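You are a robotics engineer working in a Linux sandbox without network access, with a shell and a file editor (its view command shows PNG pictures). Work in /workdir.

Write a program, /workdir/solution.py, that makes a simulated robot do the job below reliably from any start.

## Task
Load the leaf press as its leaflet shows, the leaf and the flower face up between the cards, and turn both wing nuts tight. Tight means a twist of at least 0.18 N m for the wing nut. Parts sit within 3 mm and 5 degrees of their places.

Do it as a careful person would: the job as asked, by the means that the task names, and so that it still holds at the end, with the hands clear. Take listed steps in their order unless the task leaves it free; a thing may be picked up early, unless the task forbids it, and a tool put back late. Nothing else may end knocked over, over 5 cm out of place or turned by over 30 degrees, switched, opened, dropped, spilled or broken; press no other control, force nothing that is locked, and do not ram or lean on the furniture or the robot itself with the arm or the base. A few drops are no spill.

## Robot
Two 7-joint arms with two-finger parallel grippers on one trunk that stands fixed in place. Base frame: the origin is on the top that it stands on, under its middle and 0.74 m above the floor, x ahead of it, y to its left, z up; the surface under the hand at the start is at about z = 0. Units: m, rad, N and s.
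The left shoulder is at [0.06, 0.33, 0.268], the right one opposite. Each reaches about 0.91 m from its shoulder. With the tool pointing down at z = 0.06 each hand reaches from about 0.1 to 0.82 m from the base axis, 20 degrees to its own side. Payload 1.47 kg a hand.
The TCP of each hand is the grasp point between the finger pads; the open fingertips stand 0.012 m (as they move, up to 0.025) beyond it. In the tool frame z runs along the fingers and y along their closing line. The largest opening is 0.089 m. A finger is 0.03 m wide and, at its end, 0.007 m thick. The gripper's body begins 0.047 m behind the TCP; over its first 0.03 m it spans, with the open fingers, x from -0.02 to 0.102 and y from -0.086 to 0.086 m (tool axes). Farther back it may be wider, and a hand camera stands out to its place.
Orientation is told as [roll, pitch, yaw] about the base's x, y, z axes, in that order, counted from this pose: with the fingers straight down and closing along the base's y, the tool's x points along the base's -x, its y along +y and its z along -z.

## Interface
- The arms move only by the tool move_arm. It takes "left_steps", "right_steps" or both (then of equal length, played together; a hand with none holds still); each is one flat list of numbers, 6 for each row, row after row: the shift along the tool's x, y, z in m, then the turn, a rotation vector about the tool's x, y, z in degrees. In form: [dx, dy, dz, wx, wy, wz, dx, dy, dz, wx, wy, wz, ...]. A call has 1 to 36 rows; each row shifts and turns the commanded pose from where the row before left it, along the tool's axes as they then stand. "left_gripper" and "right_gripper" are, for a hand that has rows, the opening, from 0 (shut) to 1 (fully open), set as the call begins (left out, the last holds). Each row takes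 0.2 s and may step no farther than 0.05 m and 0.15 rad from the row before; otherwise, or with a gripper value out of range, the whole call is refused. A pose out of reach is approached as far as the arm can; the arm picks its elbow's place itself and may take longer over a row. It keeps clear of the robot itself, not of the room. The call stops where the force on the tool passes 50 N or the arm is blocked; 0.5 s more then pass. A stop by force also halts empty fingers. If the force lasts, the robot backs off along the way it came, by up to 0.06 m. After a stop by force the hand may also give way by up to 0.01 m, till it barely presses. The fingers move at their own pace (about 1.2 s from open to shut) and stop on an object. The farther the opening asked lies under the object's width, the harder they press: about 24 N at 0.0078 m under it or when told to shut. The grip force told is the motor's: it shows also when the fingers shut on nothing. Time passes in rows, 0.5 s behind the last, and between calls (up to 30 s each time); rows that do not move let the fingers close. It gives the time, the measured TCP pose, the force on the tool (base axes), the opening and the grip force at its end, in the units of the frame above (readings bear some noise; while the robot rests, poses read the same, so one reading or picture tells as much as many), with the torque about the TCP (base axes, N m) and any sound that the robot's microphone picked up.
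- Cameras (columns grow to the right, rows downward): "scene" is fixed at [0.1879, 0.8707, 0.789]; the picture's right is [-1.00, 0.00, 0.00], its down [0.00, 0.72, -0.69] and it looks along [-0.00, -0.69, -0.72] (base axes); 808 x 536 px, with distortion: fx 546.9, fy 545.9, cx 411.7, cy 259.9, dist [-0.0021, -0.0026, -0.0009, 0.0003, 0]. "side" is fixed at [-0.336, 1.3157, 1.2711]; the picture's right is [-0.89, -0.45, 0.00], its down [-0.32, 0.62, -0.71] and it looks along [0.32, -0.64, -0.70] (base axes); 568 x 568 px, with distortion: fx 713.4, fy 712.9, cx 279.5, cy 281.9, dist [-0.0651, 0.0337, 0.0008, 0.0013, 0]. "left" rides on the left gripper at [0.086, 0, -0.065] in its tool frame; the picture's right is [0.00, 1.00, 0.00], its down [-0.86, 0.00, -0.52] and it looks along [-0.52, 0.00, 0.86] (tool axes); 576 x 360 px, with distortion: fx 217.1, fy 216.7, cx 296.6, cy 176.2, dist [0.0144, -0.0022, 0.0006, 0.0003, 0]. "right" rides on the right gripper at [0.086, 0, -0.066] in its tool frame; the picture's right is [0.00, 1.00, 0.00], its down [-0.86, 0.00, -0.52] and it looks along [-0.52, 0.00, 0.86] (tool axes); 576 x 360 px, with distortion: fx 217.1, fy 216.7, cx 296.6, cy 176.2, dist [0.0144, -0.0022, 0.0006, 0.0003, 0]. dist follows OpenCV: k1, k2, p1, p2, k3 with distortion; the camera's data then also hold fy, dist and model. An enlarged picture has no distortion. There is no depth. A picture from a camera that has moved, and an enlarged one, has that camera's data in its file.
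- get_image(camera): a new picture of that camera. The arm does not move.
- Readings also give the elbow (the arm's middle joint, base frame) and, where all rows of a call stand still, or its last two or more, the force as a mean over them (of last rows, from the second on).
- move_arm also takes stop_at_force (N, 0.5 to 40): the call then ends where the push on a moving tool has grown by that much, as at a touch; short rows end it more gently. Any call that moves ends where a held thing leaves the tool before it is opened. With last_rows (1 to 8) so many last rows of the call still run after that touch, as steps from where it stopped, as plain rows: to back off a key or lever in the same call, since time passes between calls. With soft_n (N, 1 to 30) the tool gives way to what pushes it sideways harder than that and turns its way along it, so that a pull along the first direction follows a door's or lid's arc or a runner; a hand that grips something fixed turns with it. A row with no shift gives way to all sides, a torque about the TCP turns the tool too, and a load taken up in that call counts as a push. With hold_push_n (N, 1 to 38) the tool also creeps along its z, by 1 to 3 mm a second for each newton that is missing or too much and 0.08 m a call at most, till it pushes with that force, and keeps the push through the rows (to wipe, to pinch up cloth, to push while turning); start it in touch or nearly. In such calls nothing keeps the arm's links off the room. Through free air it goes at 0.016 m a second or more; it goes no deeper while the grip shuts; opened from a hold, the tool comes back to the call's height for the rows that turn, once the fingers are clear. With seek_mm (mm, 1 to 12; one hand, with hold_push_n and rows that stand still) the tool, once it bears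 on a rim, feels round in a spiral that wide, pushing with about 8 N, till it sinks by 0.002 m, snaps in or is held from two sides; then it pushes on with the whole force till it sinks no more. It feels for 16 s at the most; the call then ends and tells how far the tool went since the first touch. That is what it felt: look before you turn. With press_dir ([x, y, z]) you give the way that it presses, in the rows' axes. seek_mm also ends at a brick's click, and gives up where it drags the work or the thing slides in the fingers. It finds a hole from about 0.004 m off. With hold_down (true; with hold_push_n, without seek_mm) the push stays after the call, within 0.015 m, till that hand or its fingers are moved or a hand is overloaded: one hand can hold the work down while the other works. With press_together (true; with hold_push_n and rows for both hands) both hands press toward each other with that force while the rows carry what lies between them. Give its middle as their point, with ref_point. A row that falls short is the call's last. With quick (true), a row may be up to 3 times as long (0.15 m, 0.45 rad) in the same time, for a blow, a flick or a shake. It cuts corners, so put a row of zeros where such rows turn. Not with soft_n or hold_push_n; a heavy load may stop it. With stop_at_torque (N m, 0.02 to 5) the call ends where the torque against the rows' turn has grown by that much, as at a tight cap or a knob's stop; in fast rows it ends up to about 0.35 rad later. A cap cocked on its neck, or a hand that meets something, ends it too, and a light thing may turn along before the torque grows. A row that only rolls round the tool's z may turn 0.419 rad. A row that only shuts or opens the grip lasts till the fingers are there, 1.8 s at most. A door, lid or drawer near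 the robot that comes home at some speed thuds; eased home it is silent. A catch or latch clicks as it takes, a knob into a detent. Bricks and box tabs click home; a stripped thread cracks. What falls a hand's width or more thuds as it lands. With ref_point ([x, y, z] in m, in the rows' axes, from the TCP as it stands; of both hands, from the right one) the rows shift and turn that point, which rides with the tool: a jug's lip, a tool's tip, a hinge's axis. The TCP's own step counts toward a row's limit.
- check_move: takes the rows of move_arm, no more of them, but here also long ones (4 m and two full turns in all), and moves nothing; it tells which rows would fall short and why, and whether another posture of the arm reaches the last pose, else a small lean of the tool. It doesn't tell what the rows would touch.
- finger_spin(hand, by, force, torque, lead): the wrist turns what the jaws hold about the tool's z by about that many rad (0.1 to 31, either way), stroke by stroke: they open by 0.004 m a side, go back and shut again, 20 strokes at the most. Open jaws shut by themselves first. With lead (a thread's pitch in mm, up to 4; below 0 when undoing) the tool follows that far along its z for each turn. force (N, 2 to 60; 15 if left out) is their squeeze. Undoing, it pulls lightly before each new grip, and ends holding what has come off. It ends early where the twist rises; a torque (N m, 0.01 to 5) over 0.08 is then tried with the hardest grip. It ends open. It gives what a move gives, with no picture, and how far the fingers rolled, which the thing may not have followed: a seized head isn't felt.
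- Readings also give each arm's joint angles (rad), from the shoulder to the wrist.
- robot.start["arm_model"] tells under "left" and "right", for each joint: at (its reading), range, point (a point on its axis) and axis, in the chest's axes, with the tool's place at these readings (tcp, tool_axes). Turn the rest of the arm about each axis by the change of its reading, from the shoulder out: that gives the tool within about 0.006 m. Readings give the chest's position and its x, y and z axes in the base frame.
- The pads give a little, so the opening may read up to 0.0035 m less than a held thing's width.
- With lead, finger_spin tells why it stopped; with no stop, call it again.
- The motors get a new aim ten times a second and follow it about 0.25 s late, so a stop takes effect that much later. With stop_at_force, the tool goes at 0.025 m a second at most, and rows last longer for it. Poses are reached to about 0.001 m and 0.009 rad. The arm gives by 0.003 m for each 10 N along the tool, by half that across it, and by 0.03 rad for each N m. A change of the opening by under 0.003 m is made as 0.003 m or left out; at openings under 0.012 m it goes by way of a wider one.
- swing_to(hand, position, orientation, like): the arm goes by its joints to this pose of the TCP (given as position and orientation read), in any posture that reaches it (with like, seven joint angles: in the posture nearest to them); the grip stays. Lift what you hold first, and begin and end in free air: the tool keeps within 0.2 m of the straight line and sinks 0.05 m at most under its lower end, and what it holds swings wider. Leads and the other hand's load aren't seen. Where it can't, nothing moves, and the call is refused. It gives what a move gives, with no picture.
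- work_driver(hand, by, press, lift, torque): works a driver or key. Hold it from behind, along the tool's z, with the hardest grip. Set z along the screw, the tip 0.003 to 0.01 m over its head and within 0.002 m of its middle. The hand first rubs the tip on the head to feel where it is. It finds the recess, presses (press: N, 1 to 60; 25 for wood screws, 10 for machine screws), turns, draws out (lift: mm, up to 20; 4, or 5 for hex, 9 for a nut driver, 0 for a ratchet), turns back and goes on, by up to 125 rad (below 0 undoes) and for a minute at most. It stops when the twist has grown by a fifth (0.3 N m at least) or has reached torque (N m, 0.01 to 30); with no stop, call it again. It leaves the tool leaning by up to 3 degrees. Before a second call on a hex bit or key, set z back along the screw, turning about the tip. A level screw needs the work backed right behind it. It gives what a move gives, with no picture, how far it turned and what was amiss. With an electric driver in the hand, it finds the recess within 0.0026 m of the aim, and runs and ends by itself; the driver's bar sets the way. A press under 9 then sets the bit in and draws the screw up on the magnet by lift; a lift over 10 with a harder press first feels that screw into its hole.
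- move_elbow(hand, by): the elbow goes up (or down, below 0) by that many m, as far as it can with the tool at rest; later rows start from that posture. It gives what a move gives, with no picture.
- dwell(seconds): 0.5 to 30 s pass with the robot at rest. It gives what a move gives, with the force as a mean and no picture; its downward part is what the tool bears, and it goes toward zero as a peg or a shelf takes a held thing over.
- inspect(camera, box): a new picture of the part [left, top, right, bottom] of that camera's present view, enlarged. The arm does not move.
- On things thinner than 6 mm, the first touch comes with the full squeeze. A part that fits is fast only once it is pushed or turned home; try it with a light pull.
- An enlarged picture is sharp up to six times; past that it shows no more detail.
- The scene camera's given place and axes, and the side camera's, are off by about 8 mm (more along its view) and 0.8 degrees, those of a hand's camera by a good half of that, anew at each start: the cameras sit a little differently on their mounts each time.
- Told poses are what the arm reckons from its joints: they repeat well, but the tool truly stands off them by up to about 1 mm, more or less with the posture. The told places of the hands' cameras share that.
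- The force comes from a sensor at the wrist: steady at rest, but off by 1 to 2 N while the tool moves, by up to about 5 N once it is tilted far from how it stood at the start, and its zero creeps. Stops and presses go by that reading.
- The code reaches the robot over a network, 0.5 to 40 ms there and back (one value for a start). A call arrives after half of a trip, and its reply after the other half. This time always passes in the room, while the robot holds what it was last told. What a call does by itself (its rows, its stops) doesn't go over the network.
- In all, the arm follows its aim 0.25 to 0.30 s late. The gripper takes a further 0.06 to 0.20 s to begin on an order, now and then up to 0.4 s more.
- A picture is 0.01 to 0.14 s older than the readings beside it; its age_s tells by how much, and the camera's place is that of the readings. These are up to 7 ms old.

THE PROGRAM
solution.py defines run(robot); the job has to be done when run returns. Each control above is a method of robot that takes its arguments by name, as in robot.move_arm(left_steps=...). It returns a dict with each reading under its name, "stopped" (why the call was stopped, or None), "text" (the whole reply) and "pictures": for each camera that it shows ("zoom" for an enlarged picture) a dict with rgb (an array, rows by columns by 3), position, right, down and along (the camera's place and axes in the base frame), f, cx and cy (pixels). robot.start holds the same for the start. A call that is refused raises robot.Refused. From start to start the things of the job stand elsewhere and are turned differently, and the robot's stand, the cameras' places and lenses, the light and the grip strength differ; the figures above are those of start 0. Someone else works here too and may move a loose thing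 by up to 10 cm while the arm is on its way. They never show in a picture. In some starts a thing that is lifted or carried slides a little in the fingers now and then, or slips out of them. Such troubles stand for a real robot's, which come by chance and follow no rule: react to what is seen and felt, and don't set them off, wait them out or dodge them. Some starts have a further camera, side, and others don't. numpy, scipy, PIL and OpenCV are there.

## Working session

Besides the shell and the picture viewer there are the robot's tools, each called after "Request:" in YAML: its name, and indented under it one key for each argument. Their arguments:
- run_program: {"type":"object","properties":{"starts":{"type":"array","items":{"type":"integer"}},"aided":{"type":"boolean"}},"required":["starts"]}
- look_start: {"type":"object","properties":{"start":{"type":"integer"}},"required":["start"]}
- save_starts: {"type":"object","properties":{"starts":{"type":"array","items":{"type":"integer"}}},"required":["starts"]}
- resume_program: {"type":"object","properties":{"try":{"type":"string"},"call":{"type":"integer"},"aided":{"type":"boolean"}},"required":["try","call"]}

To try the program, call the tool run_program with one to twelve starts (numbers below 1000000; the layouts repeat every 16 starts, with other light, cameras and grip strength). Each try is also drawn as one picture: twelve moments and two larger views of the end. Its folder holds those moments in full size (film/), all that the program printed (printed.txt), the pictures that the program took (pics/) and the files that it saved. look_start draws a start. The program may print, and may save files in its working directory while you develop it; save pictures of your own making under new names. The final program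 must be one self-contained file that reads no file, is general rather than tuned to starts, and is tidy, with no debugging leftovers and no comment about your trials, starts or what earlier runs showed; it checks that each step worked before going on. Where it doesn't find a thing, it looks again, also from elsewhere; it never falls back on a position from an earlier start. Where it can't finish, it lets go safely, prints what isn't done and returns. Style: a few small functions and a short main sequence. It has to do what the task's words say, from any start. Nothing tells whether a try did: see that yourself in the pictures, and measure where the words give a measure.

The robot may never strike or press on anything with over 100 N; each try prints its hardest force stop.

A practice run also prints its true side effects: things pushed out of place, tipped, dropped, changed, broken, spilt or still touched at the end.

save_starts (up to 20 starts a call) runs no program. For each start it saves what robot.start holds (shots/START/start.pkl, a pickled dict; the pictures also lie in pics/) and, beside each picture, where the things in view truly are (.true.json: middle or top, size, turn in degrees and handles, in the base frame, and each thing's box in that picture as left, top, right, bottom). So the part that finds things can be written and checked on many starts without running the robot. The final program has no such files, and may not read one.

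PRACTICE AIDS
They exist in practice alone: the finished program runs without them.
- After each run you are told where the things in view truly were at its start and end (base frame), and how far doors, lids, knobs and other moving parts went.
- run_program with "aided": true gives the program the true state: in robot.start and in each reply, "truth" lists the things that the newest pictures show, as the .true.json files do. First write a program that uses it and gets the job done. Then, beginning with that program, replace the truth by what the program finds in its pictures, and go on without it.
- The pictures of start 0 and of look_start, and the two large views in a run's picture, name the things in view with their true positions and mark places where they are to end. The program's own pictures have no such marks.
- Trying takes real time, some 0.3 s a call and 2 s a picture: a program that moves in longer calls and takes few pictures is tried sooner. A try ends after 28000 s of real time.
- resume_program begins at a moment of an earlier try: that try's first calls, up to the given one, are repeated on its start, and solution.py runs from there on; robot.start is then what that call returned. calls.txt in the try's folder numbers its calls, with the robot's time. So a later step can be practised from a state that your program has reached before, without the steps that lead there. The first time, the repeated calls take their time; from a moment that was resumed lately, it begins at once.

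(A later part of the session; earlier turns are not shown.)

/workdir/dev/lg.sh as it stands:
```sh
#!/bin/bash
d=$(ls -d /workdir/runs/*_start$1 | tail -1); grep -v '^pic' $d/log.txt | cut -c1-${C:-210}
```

```bash
cd /workdir; C=150 dev/lg.sh 1 | grep -E "press|lowered|check |hole|in hand" | grep -v choose | awk '{printf "%s | ", $0} /^check/{print ""}' | sed 's/  */ /g' | cut -c1-330; echo; grep -v choose runs/020_start9/log.txt | sed -n '/DONE layer 5/,$p' | cut -c1-130 | head -40
```

```text
press 0.9571 0.9286 [ 0.1939 -0.0865] -87.6 0.0222 | hole 0.9696 0.2 -0.2 | in hand 0.875 [ 0.0073 -0.0584 -0.4047] [-0.0287 5.3805 2.0949] | lowered 0.003454 [-0.5 0.4 0.1] [-0.05 -0.06 0] | press 0.9099 0.9911 [ 0.1947 -0.086 ] -88.44 -0.3234 | check card 0.8929 [0.7162 0.7434 1.2269] | 
press 0.9104 0.9821 [ 0.1939 -0.0863] -87.63 -0.167 | hole 0.9805 0.9 -0.1 | in hand 0.95 [-0.0156 0.1448 -0.829 ] [ 0.0202 -3.113 1.8799] | lowered 0.003115 [-0.3 -0.1 0.7] [0 -0.07 0] | press 0.9286 0.8839 [ 0.1944 -0.0861] -88.38 -0.2719 | check leaf 0.9911 [0.3943 0.9952 1.281 ] | 
press 0.9285 0.8839 [ 0.1946 -0.0862] -88.58 -0.2909 | hole 0.7764 0.1 -0.1 | in hand 0.8 [-0.0083 -0.2238 -0.5667] [ 0.0084 5.5904 -0.7749] | lowered 0.002873 [0.5 0 1.2] [0 0.01 -0.01] | press 0.8275 0.8929 [ 0.1946 -0.086 ] -88.29 -0.4234 | check card 0.9464 [0.4871 1.1335 0.8317] | 
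press 0.8294 0.8839 [ 0.1945 -0.086 ] -88.29 -0.4445 | hole 0.9692 -0.2 -0.2 | in hand 0.775 [-0.0958 -0.9092 -1.1947] [-0.0358 4.7349 0.2599] | lowered 0.003119 [-0.1 0.5 0.9] [-0.03 0 0] | press 0.8337 0.875 [ 0.1948 -0.0859] -88.53 -0.2022 | check flower 0.9911 [0.7314 0.5402 0.8013] | 
press 0.8473 0.875 [ 0.1949 -0.086 ] -88.53 -0.2726 | hole 0.8161 0.3 -0.3 | in hand 0.825 [-0.0543 -1.1003 -0.6462] [-0.067 4.3728 -2.8439] | lowered 0.02343 [0.2 0.2 0] [-0.03 0.03 -0.01] | hole 0.9694 -0 -0.2 | in hand 0.775 [-0.0113 0.0149 -0.2256] [-0.0125 -5.1123 0.2185] | lowered 0.001504 [0.1 0.4 0.7] [-0.01 0.04 0] | pr
press 0.752 0.8839 [ 0.1948 -0.086 ] -88.5 -0.2982 | hole 0.9222 -0.3 -0 | in hand 0.725 [-0.0201 -0.4723 -0.7779] [ 0.0162 14.0585 0.379 ] | lowered 0.0008346 [0.1 0.4 0.2] [-0.03 -0.02 0.01] | press 0.8492 0.7321 [ 0.1952 -0.0864] -88.68 0.07879 | check board 1 [1.2258 1.0385 0.4349] | 

DONE layer 5 (card) 396 264.9
pic 48
pic 49
stud 0.9879 2.1 -1.8
press 0.7937 0.8646 [0.2269 0.1473] -13.21 -0.2663
pic 50
lying board 1 [0.1822 0.5463 0.0267] 30.64 [-0.1811 -0.    ]
took 0.0559 17 0 [-0.4 -0.5 0.8]
pic 51
hole 0.9184 -1.2 -0.4
in hand 0.9298 [ 0.0003  0.0393 -0.6113] [-0.001  -1.1965  4.2217]
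 * 434.8 left [ 0.229   0.1473  0.0612 -0.2336 -0.002   0.    ] [0 -0.4 1.2] elb 0.535 stopped in row 21 (left hand): the force on
lowered 0.0009476 [0 -0.4 1.2] [0.09 0.05 0]
pic 52
pic 53
pic 54
stud 0.4741 -7 -6.6
pic 55
pic 56
pic 57
pic 58
pic 59
pic 60
survey [[board 225 147 45 -12] [nut 419 160 0 0] [nut 404 72 0 0] [base 199 152 15 -12]] [0.512  0.1552]
pic 61
pic 62
stud 0.511 -14 8.9
pic 63
pic 64
pic 65
pic 66
pic 67
pic 68
survey [[board 228 147 45 -12] [nut 405 69 0 0] [nut 428 165 0 0] [base 202 155 15 -15]] [0.512  0.1552]
pic 69
pic 70
pic 71
pic 72
pic 73
pic 74
```

```bash
cd /workdir; ls; ls dev dev/src runs; wc -l dev/src/*; cat dev/mk.sh dev/lg.sh; cat dev/src/a_base.py
```

```text
dev
pics
runs
shots
solution.py
start0
dev:
a.png
b.png
dat.py
lay.py
lg.sh
lib0.py
lib1.py
m0.png
m1.png
m2.png
m3.png
mk.sh
mont.py
mounts.pkl
off.py
pr.sh
rows.pkl
src
t1.py
t10.py
t11.py
t12.py
t13.py
t14.py
t2.py
t3.py
t4.py
t5.py
t6.py
t7.py
t8.py
t9.py
vis.py

dev/src:
a_base.py
b_vision.py
c_arm.py
d_job.py
e_nuts.py
f_main.py
z_debug.py

runs:
002_start1
003_start8
004_start8
005_start0
006_start0
007_start0
008_start11
009_start12
010_start12
011_start16
011_start17
011_start18
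011_start19
011_start20
011_start21
011_start22
011_start23
012_start24
012_start25
012_start26
012_start27
012_start28
012_start29
012_start30
012_start31
013_start12
014_start0
015_start0
016_start0
017_start0
018_start0
019_start1
019_start3
019_start7
019_start9
020_start1
020_start9
  128 dev/src/a_base.py
  305 dev/src/b_vision.py
  155 dev/src/c_arm.py
  419 dev/src/d_job.py
  127 dev/src/e_nuts.py
   21 dev/src/f_main.py
   26 dev/src/z_debug.py
 1181 total
#!/bin/bash
cd /workdir/dev/src; cat a_base.py b_vision.py c_arm.py d_job.py $(ls e_nuts.py 2>/dev/null) ${1:-f_main.py} z_debug.py > /workdir/solution.py; python -m pyflakes /workdir/solution.py 2>/dev/null; python -c "import ast;ast.parse(open('/workdir/solution.py').read())"
#!/bin/bash
d=$(ls -d /workdir/runs/*_start$1 | tail -1); grep -v '^pic' $d/log.txt | cut -c1-${C:-210}
"""Load the leaf press (card, leaf, card, flower, card, top board) and turn both wing nuts tight.

Everything is found with the hand cameras. Poses are 4 x 4 matrices in the base frame. A slab's frame lies
in the middle of its top face with x along it; a nut's lies in its bottom face with x along its wings.
"""
from collections import Counter
from dataclasses import dataclass
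from itertools import product

import cv2
import numpy as np
from numpy.linalg import inv, norm
from scipy.optimize import least_squares, minimize
from scipy.spatial.transform import Rotation

PI = np.pi
ORDER = ("card", "leaf", "card", "flower", "card", "board")
SIZE = {"base": (0.21, 0.072, 0.015), "board": (0.2, 0.056, 0.012), "card": (0.2, 0.056, 0.004),
        "leaf": (0.2, 0.056, 0.003), "flower": (0.2, 0.056, 0.003)}
SLAB_VIEW = (0.26, 0.12)
REST_TOP = 0.014
STUD_X, STUD_TOP, STUD_TIP_RADIUS, HOLE_RADIUS = 0.086, 0.054, 0.002, 0.0039
HUB_RADIUS, HUB_HEIGHT, NUT_HEIGHT, NUT_SPAN, WING_THICKNESS = 0.007, 0.009, 0.018, 0.033, 0.003
WING_OUTLINE = np.array([(6.5, 2.8), (13, 5), (16.5, 11.3), (16, 15.8), (12.7, 17.8), (9.5, 16.2), (5.8, 9.3)]) / 1000
FULL_OPENING = 0.089
LANE_X = 0.29  # between the arms' columns and the leaflet a hand can turn with its load
CARRY_HEIGHT, LOOK_HEIGHT, SURVEY_HEIGHT = 0.086, 0.15, 0.33
PITCH, TIGHT_TORQUE = 0.001, 0.28
TRIES = 5


class Mishap(Exception):
    """A step did not go as expected; look again and retry."""


class Unfinished(Exception):
    """The job cannot be finished."""


@dataclass(eq=False)
class Thing:
    kind: str
    pose: np.ndarray


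# ---------------------------------------------------------------- geometry

def wrap(angle):
    return (angle + PI) % (2 * PI) - PI


def rigid(shift=(0, 0, 0), turn=(0, 0, 0)):
    pose = np.eye(4)
    pose[:3, :3], pose[:3, 3] = Rotation.from_rotvec(turn).as_matrix(), shift
    return pose


def flat(x, y, z, yaw=0.0):
    return rigid((x, y, z), (0, 0, yaw))


def yaw_of(pose):
    return np.arctan2(pose[1, 0], pose[0, 0])


def apply(pose, points):
    return np.asarray(points) @ pose[:3, :3].T + pose[:3, 3]


def apart(a, b):
    """Distance between two poses, seen from above."""
    return norm(a[:2, 3] - b[:2, 3])


def facing(pose, direction):
    """The pose, turned end for end if need be so that its x points rather along the direction."""
    return pose if pose[:3, 0] @ direction >= 0 else pose @ flat(0, 0, 0, PI)


def hand(x, y, z, azimuth=0.0, lean=0.0):
    """A hand pointing down with its camera toward the azimuth; leaning raises the camera."""
    return flat(x, y, z, azimuth) @ rigid(turn=(PI, 0, 0)) @ rigid(turn=(0, lean, 0))


def split(pose):
    """A hand's pose as x, y, z, azimuth and its tilt about and across the azimuth."""
    axis = np.cross((0, 0, -1), pose[:3, 2])
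    tilt = axis * np.arctan2(norm(axis), -pose[2, 2]) / max(norm(axis), 1e-12)
    azimuth = yaw_of(rigid(turn=-tilt) @ pose)
    return np.r_[pose[:3, 3], azimuth, apply(flat(0, 0, 0, -azimuth), tilt)[:2]]


def join(q):
    return flat(*q[:4]) @ rigid(turn=(q[4], q[5], 0)) @ hand(0, 0, 0)


def between(waypoints, step, turn):
    """Poses along the waypoints (as from split), at most a step and a turn apart."""
    poses = []
    for a, b in zip(waypoints, waypoints[1:]):
        count = int(np.ceil(max(norm((b - a)[:3]) / step, norm((b - a)[3:]) / turn)))
        poses += [join(a + (b - a) * (i + 1) / count) for i in range(count)]
    return poses


def nut_middle(pose):
    return apply(pose, (0, 0, HUB_RADIUS))


def fingertip(opening):
    """How far the fingertips stand beyond the TCP."""
    return np.interp(opening, (0, 0.014, 0.033, 0.056, 0.07, 0.089), (0.0244, 0.0253, 0.0245, 0.0218, 0.0187, 0.012))


def hand_points(opening):
    """Points that fill the fingers, knuckles, body, camera and wrist, in the tool frame."""
    gap, tip, knuckle = opening / 2, fingertip(opening), 0.055 + 0.35 * opening
    boxes = [((-0.015, 0.015), (gap, gap + 0.007), (tip - 0.007, tip)),
             ((-0.015, 0.015), (gap, gap + 0.015), (-0.02, tip - 0.007)),
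             ((-0.015, 0.015), (0, knuckle), (-0.08, -0.04)),
             ((-0.037, 0.037), (0, 0.052), (-0.185, -0.047)),
             ((0.03, 0.108), (0, 0.022), (-0.1, -0.06)),
             ((-0.057, -0.035), (0, 0.025), (-0.12, -0.082)),
             ((-0.05, 0.05), (0, 0.05), (-0.3, -0.185))]
    half = np.vstack([list(product(*[np.linspace(*span, 3) for span in box])) for box in boxes])
    return np.vstack([half, half * (1, -1, 1)])
```

```bash
cd /workdir; cat dev/src/b_vision.py
```

```text
# ---------------------------------------------------------------- vision

def camera_pose(picture):
    pose = np.eye(4)
    pose[:3] = np.column_stack([picture[key] for key in ("right", "down", "along", "position")])
    return pose


class View:
    """An undistorted picture from a hand camera, with the hand's pose."""

    def __init__(self, picture, arm):
        self.rgb = picture["rgb"].astype(np.float32)
        self.focal, self.centre = picture["f"], np.array([picture["cx"], picture["cy"]])
        self.arm, self.tool = arm, arm.pose()

    @property
    def camera(self):
        return self.tool @ self.arm.mount

    def colours(self, points):
        """The colours at a grid of points, NaN outside the picture."""
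        seen = apply(inv(self.camera), points)
        pixels = self.focal * seen[..., :2] / np.maximum(seen[..., 2:], 1e-3) + self.centre
        return cv2.remap(self.rgb, pixels.astype(np.float32), None, cv2.INTER_LINEAR, borderValue=(np.nan,) * 3)

    def patch(self, pose, xs, ys):
        """The pose's x-y plane as seen from straight above."""
        x, y = np.meshgrid(xs, ys, indexing="ij")
        return self.colours(apply(pose, np.dstack([x, y, 0 * x])))

    def onto(self, points, height):
        """Where the lines of sight through the points meet a level."""
        eye = self.camera[:3, 3]
        rays = np.asarray(points) - eye
        return eye + rays * (height - eye[2]) / rays[..., 2:]


def inflow(patch, soft):
    """Summed over a shape, this tells along how much of its outline it is brighter than its surroundings."""
    level = np.log(patch.sum(-1) + 30)
    seen = np.isfinite(level).astype(np.float32)
    level = cv2.GaussianBlur(np.nan_to_num(level), None, 1.4) / (cv2.GaussianBlur(seen, None, 1.4) + 1e-6)
    gx, gy = np.gradient(level) * seen
    size = np.sqrt(gx * gx + gy * gy + soft * soft)
    return -np.gradient(gx / size, axis=0) - np.gradient(gy / size, axis=1)


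def summed(flow, inside):
    """The flow summed over a shape at every place; inside is the depth within the shape in pixels."""
    return cv2.filter2D(flow, -1, np.clip(inside + 0.5, 0, 1).astype(np.float32), borderType=cv2.BORDER_CONSTANT)


def outlines(view, size, around, reach, least):
    """(score, pose) of the bright rectangles of this size near a place, best first."""
    cell = 0.0025
    axis = np.arange(-reach - 0.12, reach + 0.12, cell)
    flow = inflow(view.patch(flat(*around), axis, axis), 0.025)
    x, y = np.mgrid[-46:47, -46:47]
    yaws = np.arange(0, PI, PI / 60)
    scores = np.array([summed(flow, np.minimum(size[0] / 2 / cell - abs(x * np.cos(a) + y * np.sin(a)),
                                               size[1] / 2 / cell - abs(y * np.cos(a) - x * np.sin(a))))
                       for a in yaws]) * cell / (2 * size[0] + 2 * size[1])
    best = scores.max(0)
    peaks = np.argwhere((best > least) & (best == cv2.dilate(best, np.ones((17, 17)))))
    found = [(best[i, j], flat(*around) @ flat(axis[i], axis[j], 0, yaws[scores[:, i, j].argmax()]))
             for i, j in peaks if max(abs(axis[i]), abs(axis[j])) <= reach]
    return sorted(found, key=lambda item: -item[0])


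def classify(view, pose):
    """A layer's kind by its face, and its pose with x toward the leaf's tip or the flower's head."""
    xs = np.linspace(-0.07, 0.07, 57)
    face = view.patch(pose, xs, np.linspace(-0.022, 0.022, 23))
    if np.isnan(face).mean() > 0.4:
        return Thing("unknown", pose)
    rim, middle = np.nanmedian(face[:, [0, 1, -2, -1]], (0, 1)), np.nanmedian(face[:, 9:14], (0, 1))
    ink = (norm(face - rim, axis=2) > 0.25 * rim.mean()).mean(1)
    if rim[2] > rim[0]:
        kind = "flower"
    elif middle[1] > middle[0]:
        kind = "leaf"
    elif rim[2] > 0.8 * rim[0]:
        kind = "unknown"
    else:
        kind = "board" if middle.sum() < 0.86 * rim.sum() else "card"
    return Thing(kind, pose if ink @ xs >= 0 else pose @ flat(0, 0, 0, PI))


def covers(thing, pose, margin):
    """Whether the pose's middle lies over the slab."""
    return bool(np.all(abs(apply(inv(thing.pose), pose[:3, 3])[:2]) < np.array(SIZE[thing.kind][:2]) / 2 + margin))


def find_slabs(views):
    """The base and the layers in pictures taken from high up."""
    found = []
    for view, (kind, height) in product(views, (("base", 0.015), ("card", 0.017), ("card", 0.045))):
        for score, pose in outlines(view, SIZE[kind], (0.3, view.tool[1, 3], height), 0.3, 0.75):
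            thing = classify(view, pose)
            if kind == "base":
                thing.kind = "base" if thing.kind == "card" else "unknown"
            if thing.kind != "unknown":
                found.append((score - 0.05 * abs(pose[1, 3] - view.tool[1, 3]) - 2 * height, thing))
    slabs = []
    for _, thing in sorted(found, key=lambda item: -item[0]):
        if not any(covers(other, thing.pose, 0.005) and abs(other.pose[:3, 0] @ thing.pose[:3, 0]) > 0.97
                   for other in slabs):
            slabs.append(thing)
    return slabs


def edge_rays(view, pose, size, reach, bright):
    """Lines of sight (camera frame) to the edges near a slab's outline, each with the side (nx, ny, distance)
    that it belongs to, and the number of places searched. Sides whose flank faces the camera are left out."""
    eye = apply(inv(pose), view.camera[:3, 3])
    offsets = np.arange(-reach, reach + 1e-6, 0.0002)
    rays, sides, searched = [np.zeros((0, 3))], [], 0
    for axis, sign in product((0, 1), (1, -1)):
        half = size[axis] / 2
        if sign * eye[axis] > half + 0.1 * eye[2]:
            continue
        points = np.zeros((40 if axis else 16, len(offsets), 3))
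        points[..., axis] = sign * (half + offsets)
        points[..., 1 - axis] = np.linspace(-1, 1, len(points))[:, None] * (size[1 - axis] / 2 - 0.004)
        slope = np.gradient(cv2.GaussianBlur(view.colours(apply(pose, points)), (9, 1), 1.5), axis=1)
        slope = -slope.sum(2) if bright else abs(slope).sum(2)
        seen = ~np.isnan(slope).any(1)
        slope, points = slope[seen], points[seen]
        peak, top = slope.argmax(1), slope.max(1)
        weight = np.maximum(slope - top[:, None] / 2, 0) * (abs(np.arange(len(offsets)) - peak[:, None]) < 8)
        good = (top > 1.5) & (peak > 1) & (peak < len(offsets) - 2)
        hits = (points * weight[..., None]).sum(1)[good] / weight.sum(1)[good, None]
        rays.append(apply(inv(view.camera) @ pose, hits))
        sides += [(sign * (axis == 0), sign * (axis == 1), half)] * len(hits)
        searched += seen.sum()
    return np.vstack(rays), np.array(sides).reshape(-1, 3), searched


def misfit(camera, pose, rays, sides):
    """How far, in mm, each line of sight passes from its side of the slab."""
    camera = inv(pose) @ camera
    rays = rays @ camera[:3, :3].T
    hits = camera[:2, 3] - rays[:, :2] * camera[2, 3] / rays[:, 2:]
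    return ((hits * sides[:, :2]).sum(1) - sides[:, 2]) * 1000


def nudged(pose, change):
    """The pose shifted by three numbers in mm and turned by three in hundredths of a radian."""
    return pose @ rigid(change[:3] / 1000, change[3:] / 100)


def fit_slab(view, pose, size, free, reaches, bright=True):
    """Fit a slab's outline to the picture's edges. Gives the share of the outline that matches, and the pose."""
    free = np.array(free)
    for reach in reaches:
        rays, sides, searched = edge_rays(view, pose, size, reach, bright)
        result = least_squares(lambda x: np.r_[misfit(view.camera, nudged(pose, x * free), rays, sides), x / 30],
                               np.zeros(6), loss="cauchy", f_scale=reach * 150, max_nfev=30)
        pose = nudged(pose, result.x * free)
    return (abs(result.fun[:-6]) < 0.6).sum() / max(searched, 40), pose


def fit_lying(view, thing):
    """The exact pose of a slab that lies, perhaps aslant, about where it is thought to."""
    size = SIZE[thing.kind]
    for _, rough in outlines(view, size, thing.pose[:3, 3], 0.035, 0.5)[:1]:
        rough, fits = facing(rough, thing.pose[:3, 0]), []
        for roll, pitch in ((0, 0), (0, 0.12), (0, -0.12), (0.2, 0), (-0.2, 0), (0, 0.25), (0, -0.25)):
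            fits.append(fit_slab(view, rough @ rigid(turn=(roll, pitch, 0)), size, [1] * 6, (0.012, 0.006, 0.003, 0.002)))
            if fits[-1][0] > 0.92:
                break
        match, pose = max(fits, key=lambda item: item[0])
        if pose[2, 2] > np.cos(0.04):
            match, pose = fit_slab(view, flat(*pose[:3, 3], yaw_of(pose)), size, (1, 1, 1, 0, 1, 1), (0.003, 0.002))
        log('lying',thing.kind,match,pose[:3,3],np.degrees(yaw_of(pose)),np.degrees(pose[2,:2]))
        if match > 0.7 and classify(view, pose).kind == thing.kind.replace("base", "card"):
            return pose
    raise Mishap(f"the {thing.kind} is not where it was")


def find_disc(view, pose, radius, reach, hole=False):
    """The middle of a bright disc, or of a hole, near the pose and in its plane; None if there is none."""
    cell = 0.0001
    axis = np.arange(-reach - radius - 0.001, reach + radius + 0.001, cell)
    patch = view.patch(pose, axis, axis)
    flow = inflow(abs(patch - np.nanmedian(patch, (0, 1))) if hole else patch, 0.015)
    x, y = np.mgrid[-41:42, -41:42]
    score = summed(flow, radius / cell - np.hypot(x, y)) * cell / (2 * PI * radius)
    i, j = np.unravel_index(score.argmax(), score.shape)
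    log('hole' if hole else 'stud',score[i,j],round(axis[i]*1e3,1),round(axis[j]*1e3,1))
    return apply(pose, (axis[i], axis[j], 0)) if score[i, j] > (0.45 if hole else 0.6) else None


def solve_mount(views, slab):
    """The camera's true place on its hand, from several views of a slab that lies flat at a known height."""
    seen, size = [], SIZE[slab.kind]
    for view in views:
        found = [item for rise in np.linspace(-0.016, 0.016, 5)
                 for item in outlines(view, size, slab.pose[:3, 3] + (0, 0, rise), 0.035, 0.6)]
        if not found:
            raise Mishap("the card is not where it was")
        rough = facing(max(found, key=lambda item: item[0])[1], slab.pose[:3, 0])
        _, pose = fit_slab(view, rough, size, [1] * 6, (0.008, 0.004, 0.002))
        seen.append((view.camera, *edge_rays(view, pose, size, 0.002, True)[:2]))

    def errors(x):
        pose = slab.pose @ flat(x[6] / 1000, x[7] / 1000, 0, x[8] / 100)
        return np.concatenate([misfit(nudged(camera, x[:6]), pose, *edges) for camera, *edges in seen] + [x / 20])

    result = least_squares(errors, np.zeros(9), loss="cauchy", f_scale=0.5)
    log('mount',result.x,np.percentile(abs(result.fun),[50,85]),len(seen))
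    if np.percentile(abs(result.fun), 85) > 0.7:
        raise Mishap("the views of the card do not agree")
    return nudged(views[0].arm.mount, result.x[:6])


def find_leaflets(views):
    """Points along the front foot of the white leaflets that stand at the back of the table."""
    xs, ys, points = np.arange(0.3, 0.56, 0.004), np.arange(-0.14, 0.141, 0.004), []
    for view in views:
        patch = view.patch(flat(0, view.tool[1, 3], 0), xs, ys).min(2)
        table = np.nanmedian(view.rgb.min(2))
        white = cv2.morphologyEx((patch > 2.2 * table).astype(np.uint8), cv2.MORPH_OPEN, np.ones((2, 9)))
        _, labels = cv2.connectedComponents(white | np.isnan(patch) | (xs[:, None] > 0.55))
        standing = (labels == labels[-1, 0]) & (white > 0)
        points += [(xs[column.argmax()], view.tool[1, 3] + y) for column, y in zip(standing.T, ys) if column.any()]
    return np.array(points + [(0.53, y) for y in np.arange(-0.4, 0.41, 0.02)])


def brassiness(patch):
    """From 0 to 1, how surely each place is brass rather than wood."""
    yellow = (patch[..., 1] - patch[..., 2]) / (patch[..., 1] + patch[..., 2] + 20)
    return np.nan_to_num(np.clip((yellow - np.nanmedian(yellow) - 0.08) / 0.1, 0, 1))


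def find_nuts(views, press, press_top):
    """Small brass things in pictures taken from high up, on the table or on the press."""
    axis, found = np.arange(-0.3, 0.3, 0.0015), []
    for view in views:
        middle = flat(0.3, view.tool[1, 3], HUB_RADIUS)
        patch = view.patch(middle, axis, axis)
        brass = (brassiness(patch) > 0.8) & (patch[..., 0] > 1.2 * np.nanmedian(patch[..., 0]))
        blobs = cv2.morphologyEx(brass.astype(np.uint8), cv2.MORPH_CLOSE, np.ones((3, 3)))
        _, _, stats, centres = cv2.connectedComponentsWithStats(blobs)
        for (*_, wide, high, area), (j, i) in zip(stats[1:], centres[1:]):
            if 25 < area < 230 and 10 < max(wide, high) < 32:
                point = apply(middle, (axis[int(i)], axis[int(j)], 0))
                raised = flat(*view.onto(point, press_top + HUB_RADIUS)[:2], press_top)
                found.append((abs(axis[int(j)]), raised if covers(press, raised, 0) else flat(*point[:2], 0)))
    nuts = []
    for _, pose in sorted(found, key=lambda item: item[0]):
        if all(apart(pose, nut.pose) > 0.022 for nut in nuts):
            nuts.append(Thing("nut", pose))
    return nuts


def nut_pieces():
    """The nut as three convex sets of points: the hub and the two wings."""
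    turns = np.linspace(0, 2 * PI, 20, endpoint=False)
    hub = [(HUB_RADIUS * np.cos(a), HUB_RADIUS * np.sin(a), z) for a in turns for z in (0, HUB_HEIGHT)]
    wing = np.array([(r, y * WING_THICKNESS / 2, z) for r, z in WING_OUTLINE for y in (-1, 1)])
    return np.array(hub), wing, wing * (-1, 1, 1)


def fit_nut(view, place, levels):
    """The exact pose of a nut near a place, upright or on its side on one of the levels, from its outline."""
    cell = 0.0003
    axis = np.arange(-0.04, 0.04, cell)
    brass = (brassiness(view.patch(flat(*place), axis, axis)) > 0.5).astype(np.uint8)
    brass = cv2.morphologyEx(cv2.morphologyEx(brass, cv2.MORPH_OPEN, np.ones((4, 4))), cv2.MORPH_CLOSE, np.ones((5, 5)))
    shapes, _ = cv2.findContours(brass, cv2.RETR_EXTERNAL, cv2.CHAIN_APPROX_NONE)
    shapes = [shape for shape in shapes if cv2.contourArea(shape) * cell ** 2 > 90e-6]
    if not shapes:
        raise Mishap("the nut is not where it was")
    shape = min(shapes, key=lambda shape: norm(shape.mean((0, 1)) - len(axis) / 2))
    mask = cv2.drawContours(np.zeros(brass.shape, np.float32), [shape], 0, 1, cv2.FILLED)
    mask, spots, pieces = cv2.GaussianBlur(mask, None, 1.5), axis[np.argwhere(mask)], nut_pieces()
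    span = np.linalg.eigh(np.cov(spots.T))[1][:, 1]

    def mismatch(pose):
        drawn = np.zeros_like(mask)
        for piece in pieces:
            pixels = (view.onto(apply(pose, piece), place[2])[:, 1::-1] - place[1::-1] - axis[0]) / cell
            cv2.fillConvexPoly(drawn, cv2.convexHull(np.round(pixels * 16).astype(np.int32)), 1, shift=4)
        return ((cv2.GaussianBlur(drawn, None, 1.5) - mask) ** 2).sum() / mask.sum()

    fits = []
    for level, tip in product(levels, (0, PI / 2, -PI / 2)):
        middle = flat(*view.onto(place + (*spots.mean(0), 0), level + HUB_RADIUS), np.arctan2(span[1], span[0]))
        body = rigid(turn=(tip, 0, 0)) @ flat(0, 0, -HUB_RADIUS)

        def placed(x):
            return middle @ flat(x[0] / 1000, x[1] / 1000, 0, x[2] / 20) @ body

        result = minimize(lambda x: mismatch(placed(x)), np.zeros(3), method="Nelder-Mead",
                          options={"initial_simplex": np.vstack([np.zeros(3), np.eye(3)]), "xatol": 0.05, "fatol": 1e-3})
        fits.append((result.fun, placed(result.x)))
    error, pose = min(fits, key=lambda item: item[0])
    log('nut',[round(f[0],3) for f in fits],pose[:3,3],np.degrees(yaw_of(pose)),pose[:3,2])
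    if error > 0.3:
        raise Mishap("that is no wing nut")
    return pose
```

```bash
cd /workdir; cat dev/src/c_arm.py
```

```text
# ---------------------------------------------------------------- arms

class Arm:
    """One arm with its hand camera. It keeps track of the commanded pose, so that goals can be given as poses."""

    def __init__(self, robot, side):
        self.robot, self.side, self.state = robot, side, robot.start
        self.sign = 1 if side == "left" else -1
        self.foot = np.array(robot.start["arm_model"][side]["point"][0][:2])
        self.lens = robot.start["pictures"][side]
        self.aim = self.pose()
        self.mount = inv(self.aim) @ camera_pose(self.lens)
        self.lane_span = (-0.6, 0.6)
        self.calibrated = self.parked = False
        self.taken_from = None

    def read(self, name):
        return self.state[f"{self.side}_{name}"]

    def pose(self):
        turn = Rotation.from_euler("xyz", self.read("orientation")).as_rotvec()
        return rigid(self.read("position"), turn) @ np.diag([-1.0, 1, -1, 1])

    def bearing(self, point):
        return np.arctan2(point[1] - self.foot[1], point[0] - self.foot[0])

    def radius(self, pose):
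        return norm(pose[:2, 3] - self.foot)

    def twist(self, pose):
        """About how far the wrist is turned from the middle of its range at this pose."""
        q = split(pose)
        return wrap(q[3] - self.bearing(q))

    def unwound(self, pose, twist=0.0):
        """The pose as from split, with the azimuth counted the way the wrist turns."""
        q = split(pose)
        q[3] = self.bearing(q) + twist + wrap(self.twist(pose) - twist)
        return q

    def here(self):
        return self.unwound(self.aim, self.sign * self.read("joint angles")[6])

    def rows(self, poses):
        steps = [inv(a) @ b for a, b in zip([self.aim] + poses, poses)]
        return [float(value) for step in steps
                for value in (*step[:3, 3], *Rotation.from_matrix(step[:3, :3]).as_rotvec(degrees=True))]

    def error(self, pose):
        error = split(pose) - split(self.pose())
        error[3] = wrap(error[3])
        return error

    def resync(self, slack=1.0):
        """Bring the tracked pose within the arm's accuracy of the measured one."""
        limit = slack * np.array([0.00055] * 3 + [0.006] * 3)
        self.aim = join(split(self.pose()) + np.clip(self.error(self.aim), -limit, limit))

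    def follow(self, poses, **options):
        """Move along the poses. True if a stop asked for in the options ended the move early."""
        self.parked = False
        for first in range(0, len(poses), 36):
            part = poses[first:first + 36]
            self.state = self.robot.move_arm(**{f"{self.side}_steps": self.rows(part)}, **options)
            self.aim = part[-1]
            self.resync()
            stopped = self.state["stopped"] or ""
            note(self, options)
            if "as was asked" in stopped:
                return True
            if stopped or "out of reach" in self.state["text"]:
                raise Mishap(f"the {self.side} arm stopped short: {stopped or 'out of reach'}")
        return False

    def go(self, goal):
        self.follow(between([self.here(), self.unwound(goal)], 0.035, 0.13) + [goal] * 2)

    def settle(self, goal):
        """Go to the goal as exactly as the arm can."""
        for _ in range(4):
            self.go(goal)
            error = abs(self.error(goal))
            if error[:3].max() < 0.0006 and error[3] < 0.005:
                break
            self.resync(0.6)

    def feel(self, shift, force=5.0, step=0.0015):
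        """Shift the hand slowly, stopping at a touch. Gives the distance that is left."""
        start, goal = self.here(), rigid(shift) @ self.aim
        touched = self.follow(between([start, start + (*shift, 0, 0, 0)], step, 0.1), stop_at_force=force)
        return max(self.error(goal)[:3] @ shift / norm(shift), 0.0) if touched else 0.0

    def rise(self, by):
        self.go(flat(0, 0, by) @ self.aim)

    def grip(self, opening):
        self.follow([self.aim], **{f"{self.side}_gripper": float(min(opening / FULL_OPENING, 1))})

    def holds(self):
        return self.read("gripper_force") > 4 and self.read("grip_width") > 0.0008

    def route(self, goal, height):
        """Waypoints to the goal at a safe height; long ways and wide turns lead along the lane."""
        start, end = self.here(), self.unwound(goal)
        up, over = start.copy(), end.copy()
        up[2], over[2] = max(start[2], height), max(end[2], height)
        if norm((end - start)[:2]) < 0.1 and norm((end - start)[3:]) < 0.3:
            return [start, up, over, end]
        level = np.r_[up[:4], end[4:] * (norm(end[4:]) < 0.6)]
        lane = [np.r_[LANE_X, np.clip(q[1], *self.lane_span), q[2:4], level[4:]] for q in (up, over)]
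        for q in lane:
            q[3] = np.clip(q[3], self.bearing(q) - 2.7, self.bearing(q) + 2.7)
        return [start, up, level, *lane, over, end]

    def reaches(self, goal, height=CARRY_HEIGHT):
        poses = between(self.route(goal, height), 0.15, 0.6)[-36:] or [goal]
        try:
            return "fall short" not in self.robot.check_move(**{f"{self.side}_steps": self.rows(poses)})["text"]
        except self.robot.Refused:
            return False

    def travel(self, goal, height=LOOK_HEIGHT):
        self.follow(between(self.route(goal, height), 0.035, 0.13) + [goal] * 2)
        joints = self.read("joint angles")
        if abs(joints[2]) > 0.35 and goal[2, 3] > 0.12 and not self.holds():
            self.straighten()

    def straighten(self):
        """Bring the elbow back over the line from the arm's column to the hand."""
        joints, q = self.read("joint angles"), self.here()
        like = [-self.sign * self.bearing(q), 0, 0, joints[3], 0, joints[5], self.sign * (q[3] - self.bearing(q))]
        try:
            self.state = self.robot.swing_to(hand=self.side, position=self.read("position"),
                                             orientation=self.read("orientation"), like=[float(a) for a in like])
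        except self.robot.Refused:
            return
        self.aim = self.pose()

    def park(self):
        if not self.parked:
            self.travel(hand(0.285, self.sign * 0.72, SURVEY_HEIGHT + 0.02, self.sign), SURVEY_HEIGHT)
            self.parked = True

    def look(self, pose=None, size=None):
        """The camera's whole view, or an enlarged one of a rectangle of this size about a pose."""
        frame = np.array(self.lens["rgb"].shape[1::-1])
        box = np.r_[0, 0, frame]
        if pose is not None:
            corners = np.array(list(product((-0.5, 0.5), (-0.5, 0.5), (0,)))) * (*size, 0)
            seen = apply(inv(self.pose() @ self.mount) @ pose, corners)
            pixels = self.lens["f"] * seen[:, :2] / seen[:, 2:] + (self.lens["cx"], self.lens["cy"])
            half = frame / 2 * np.clip((np.ptp(pixels, axis=0) / frame).max(), 1 / 6, 1)
            middle = np.clip((pixels.min(0) + pixels.max(0)) / 2, half, frame - half)
            box = np.r_[middle - half, middle + half]
        return keep(View(self.robot.inspect(camera=self.side, box=[int(value) for value in box])["pictures"]["zoom"], self))
```

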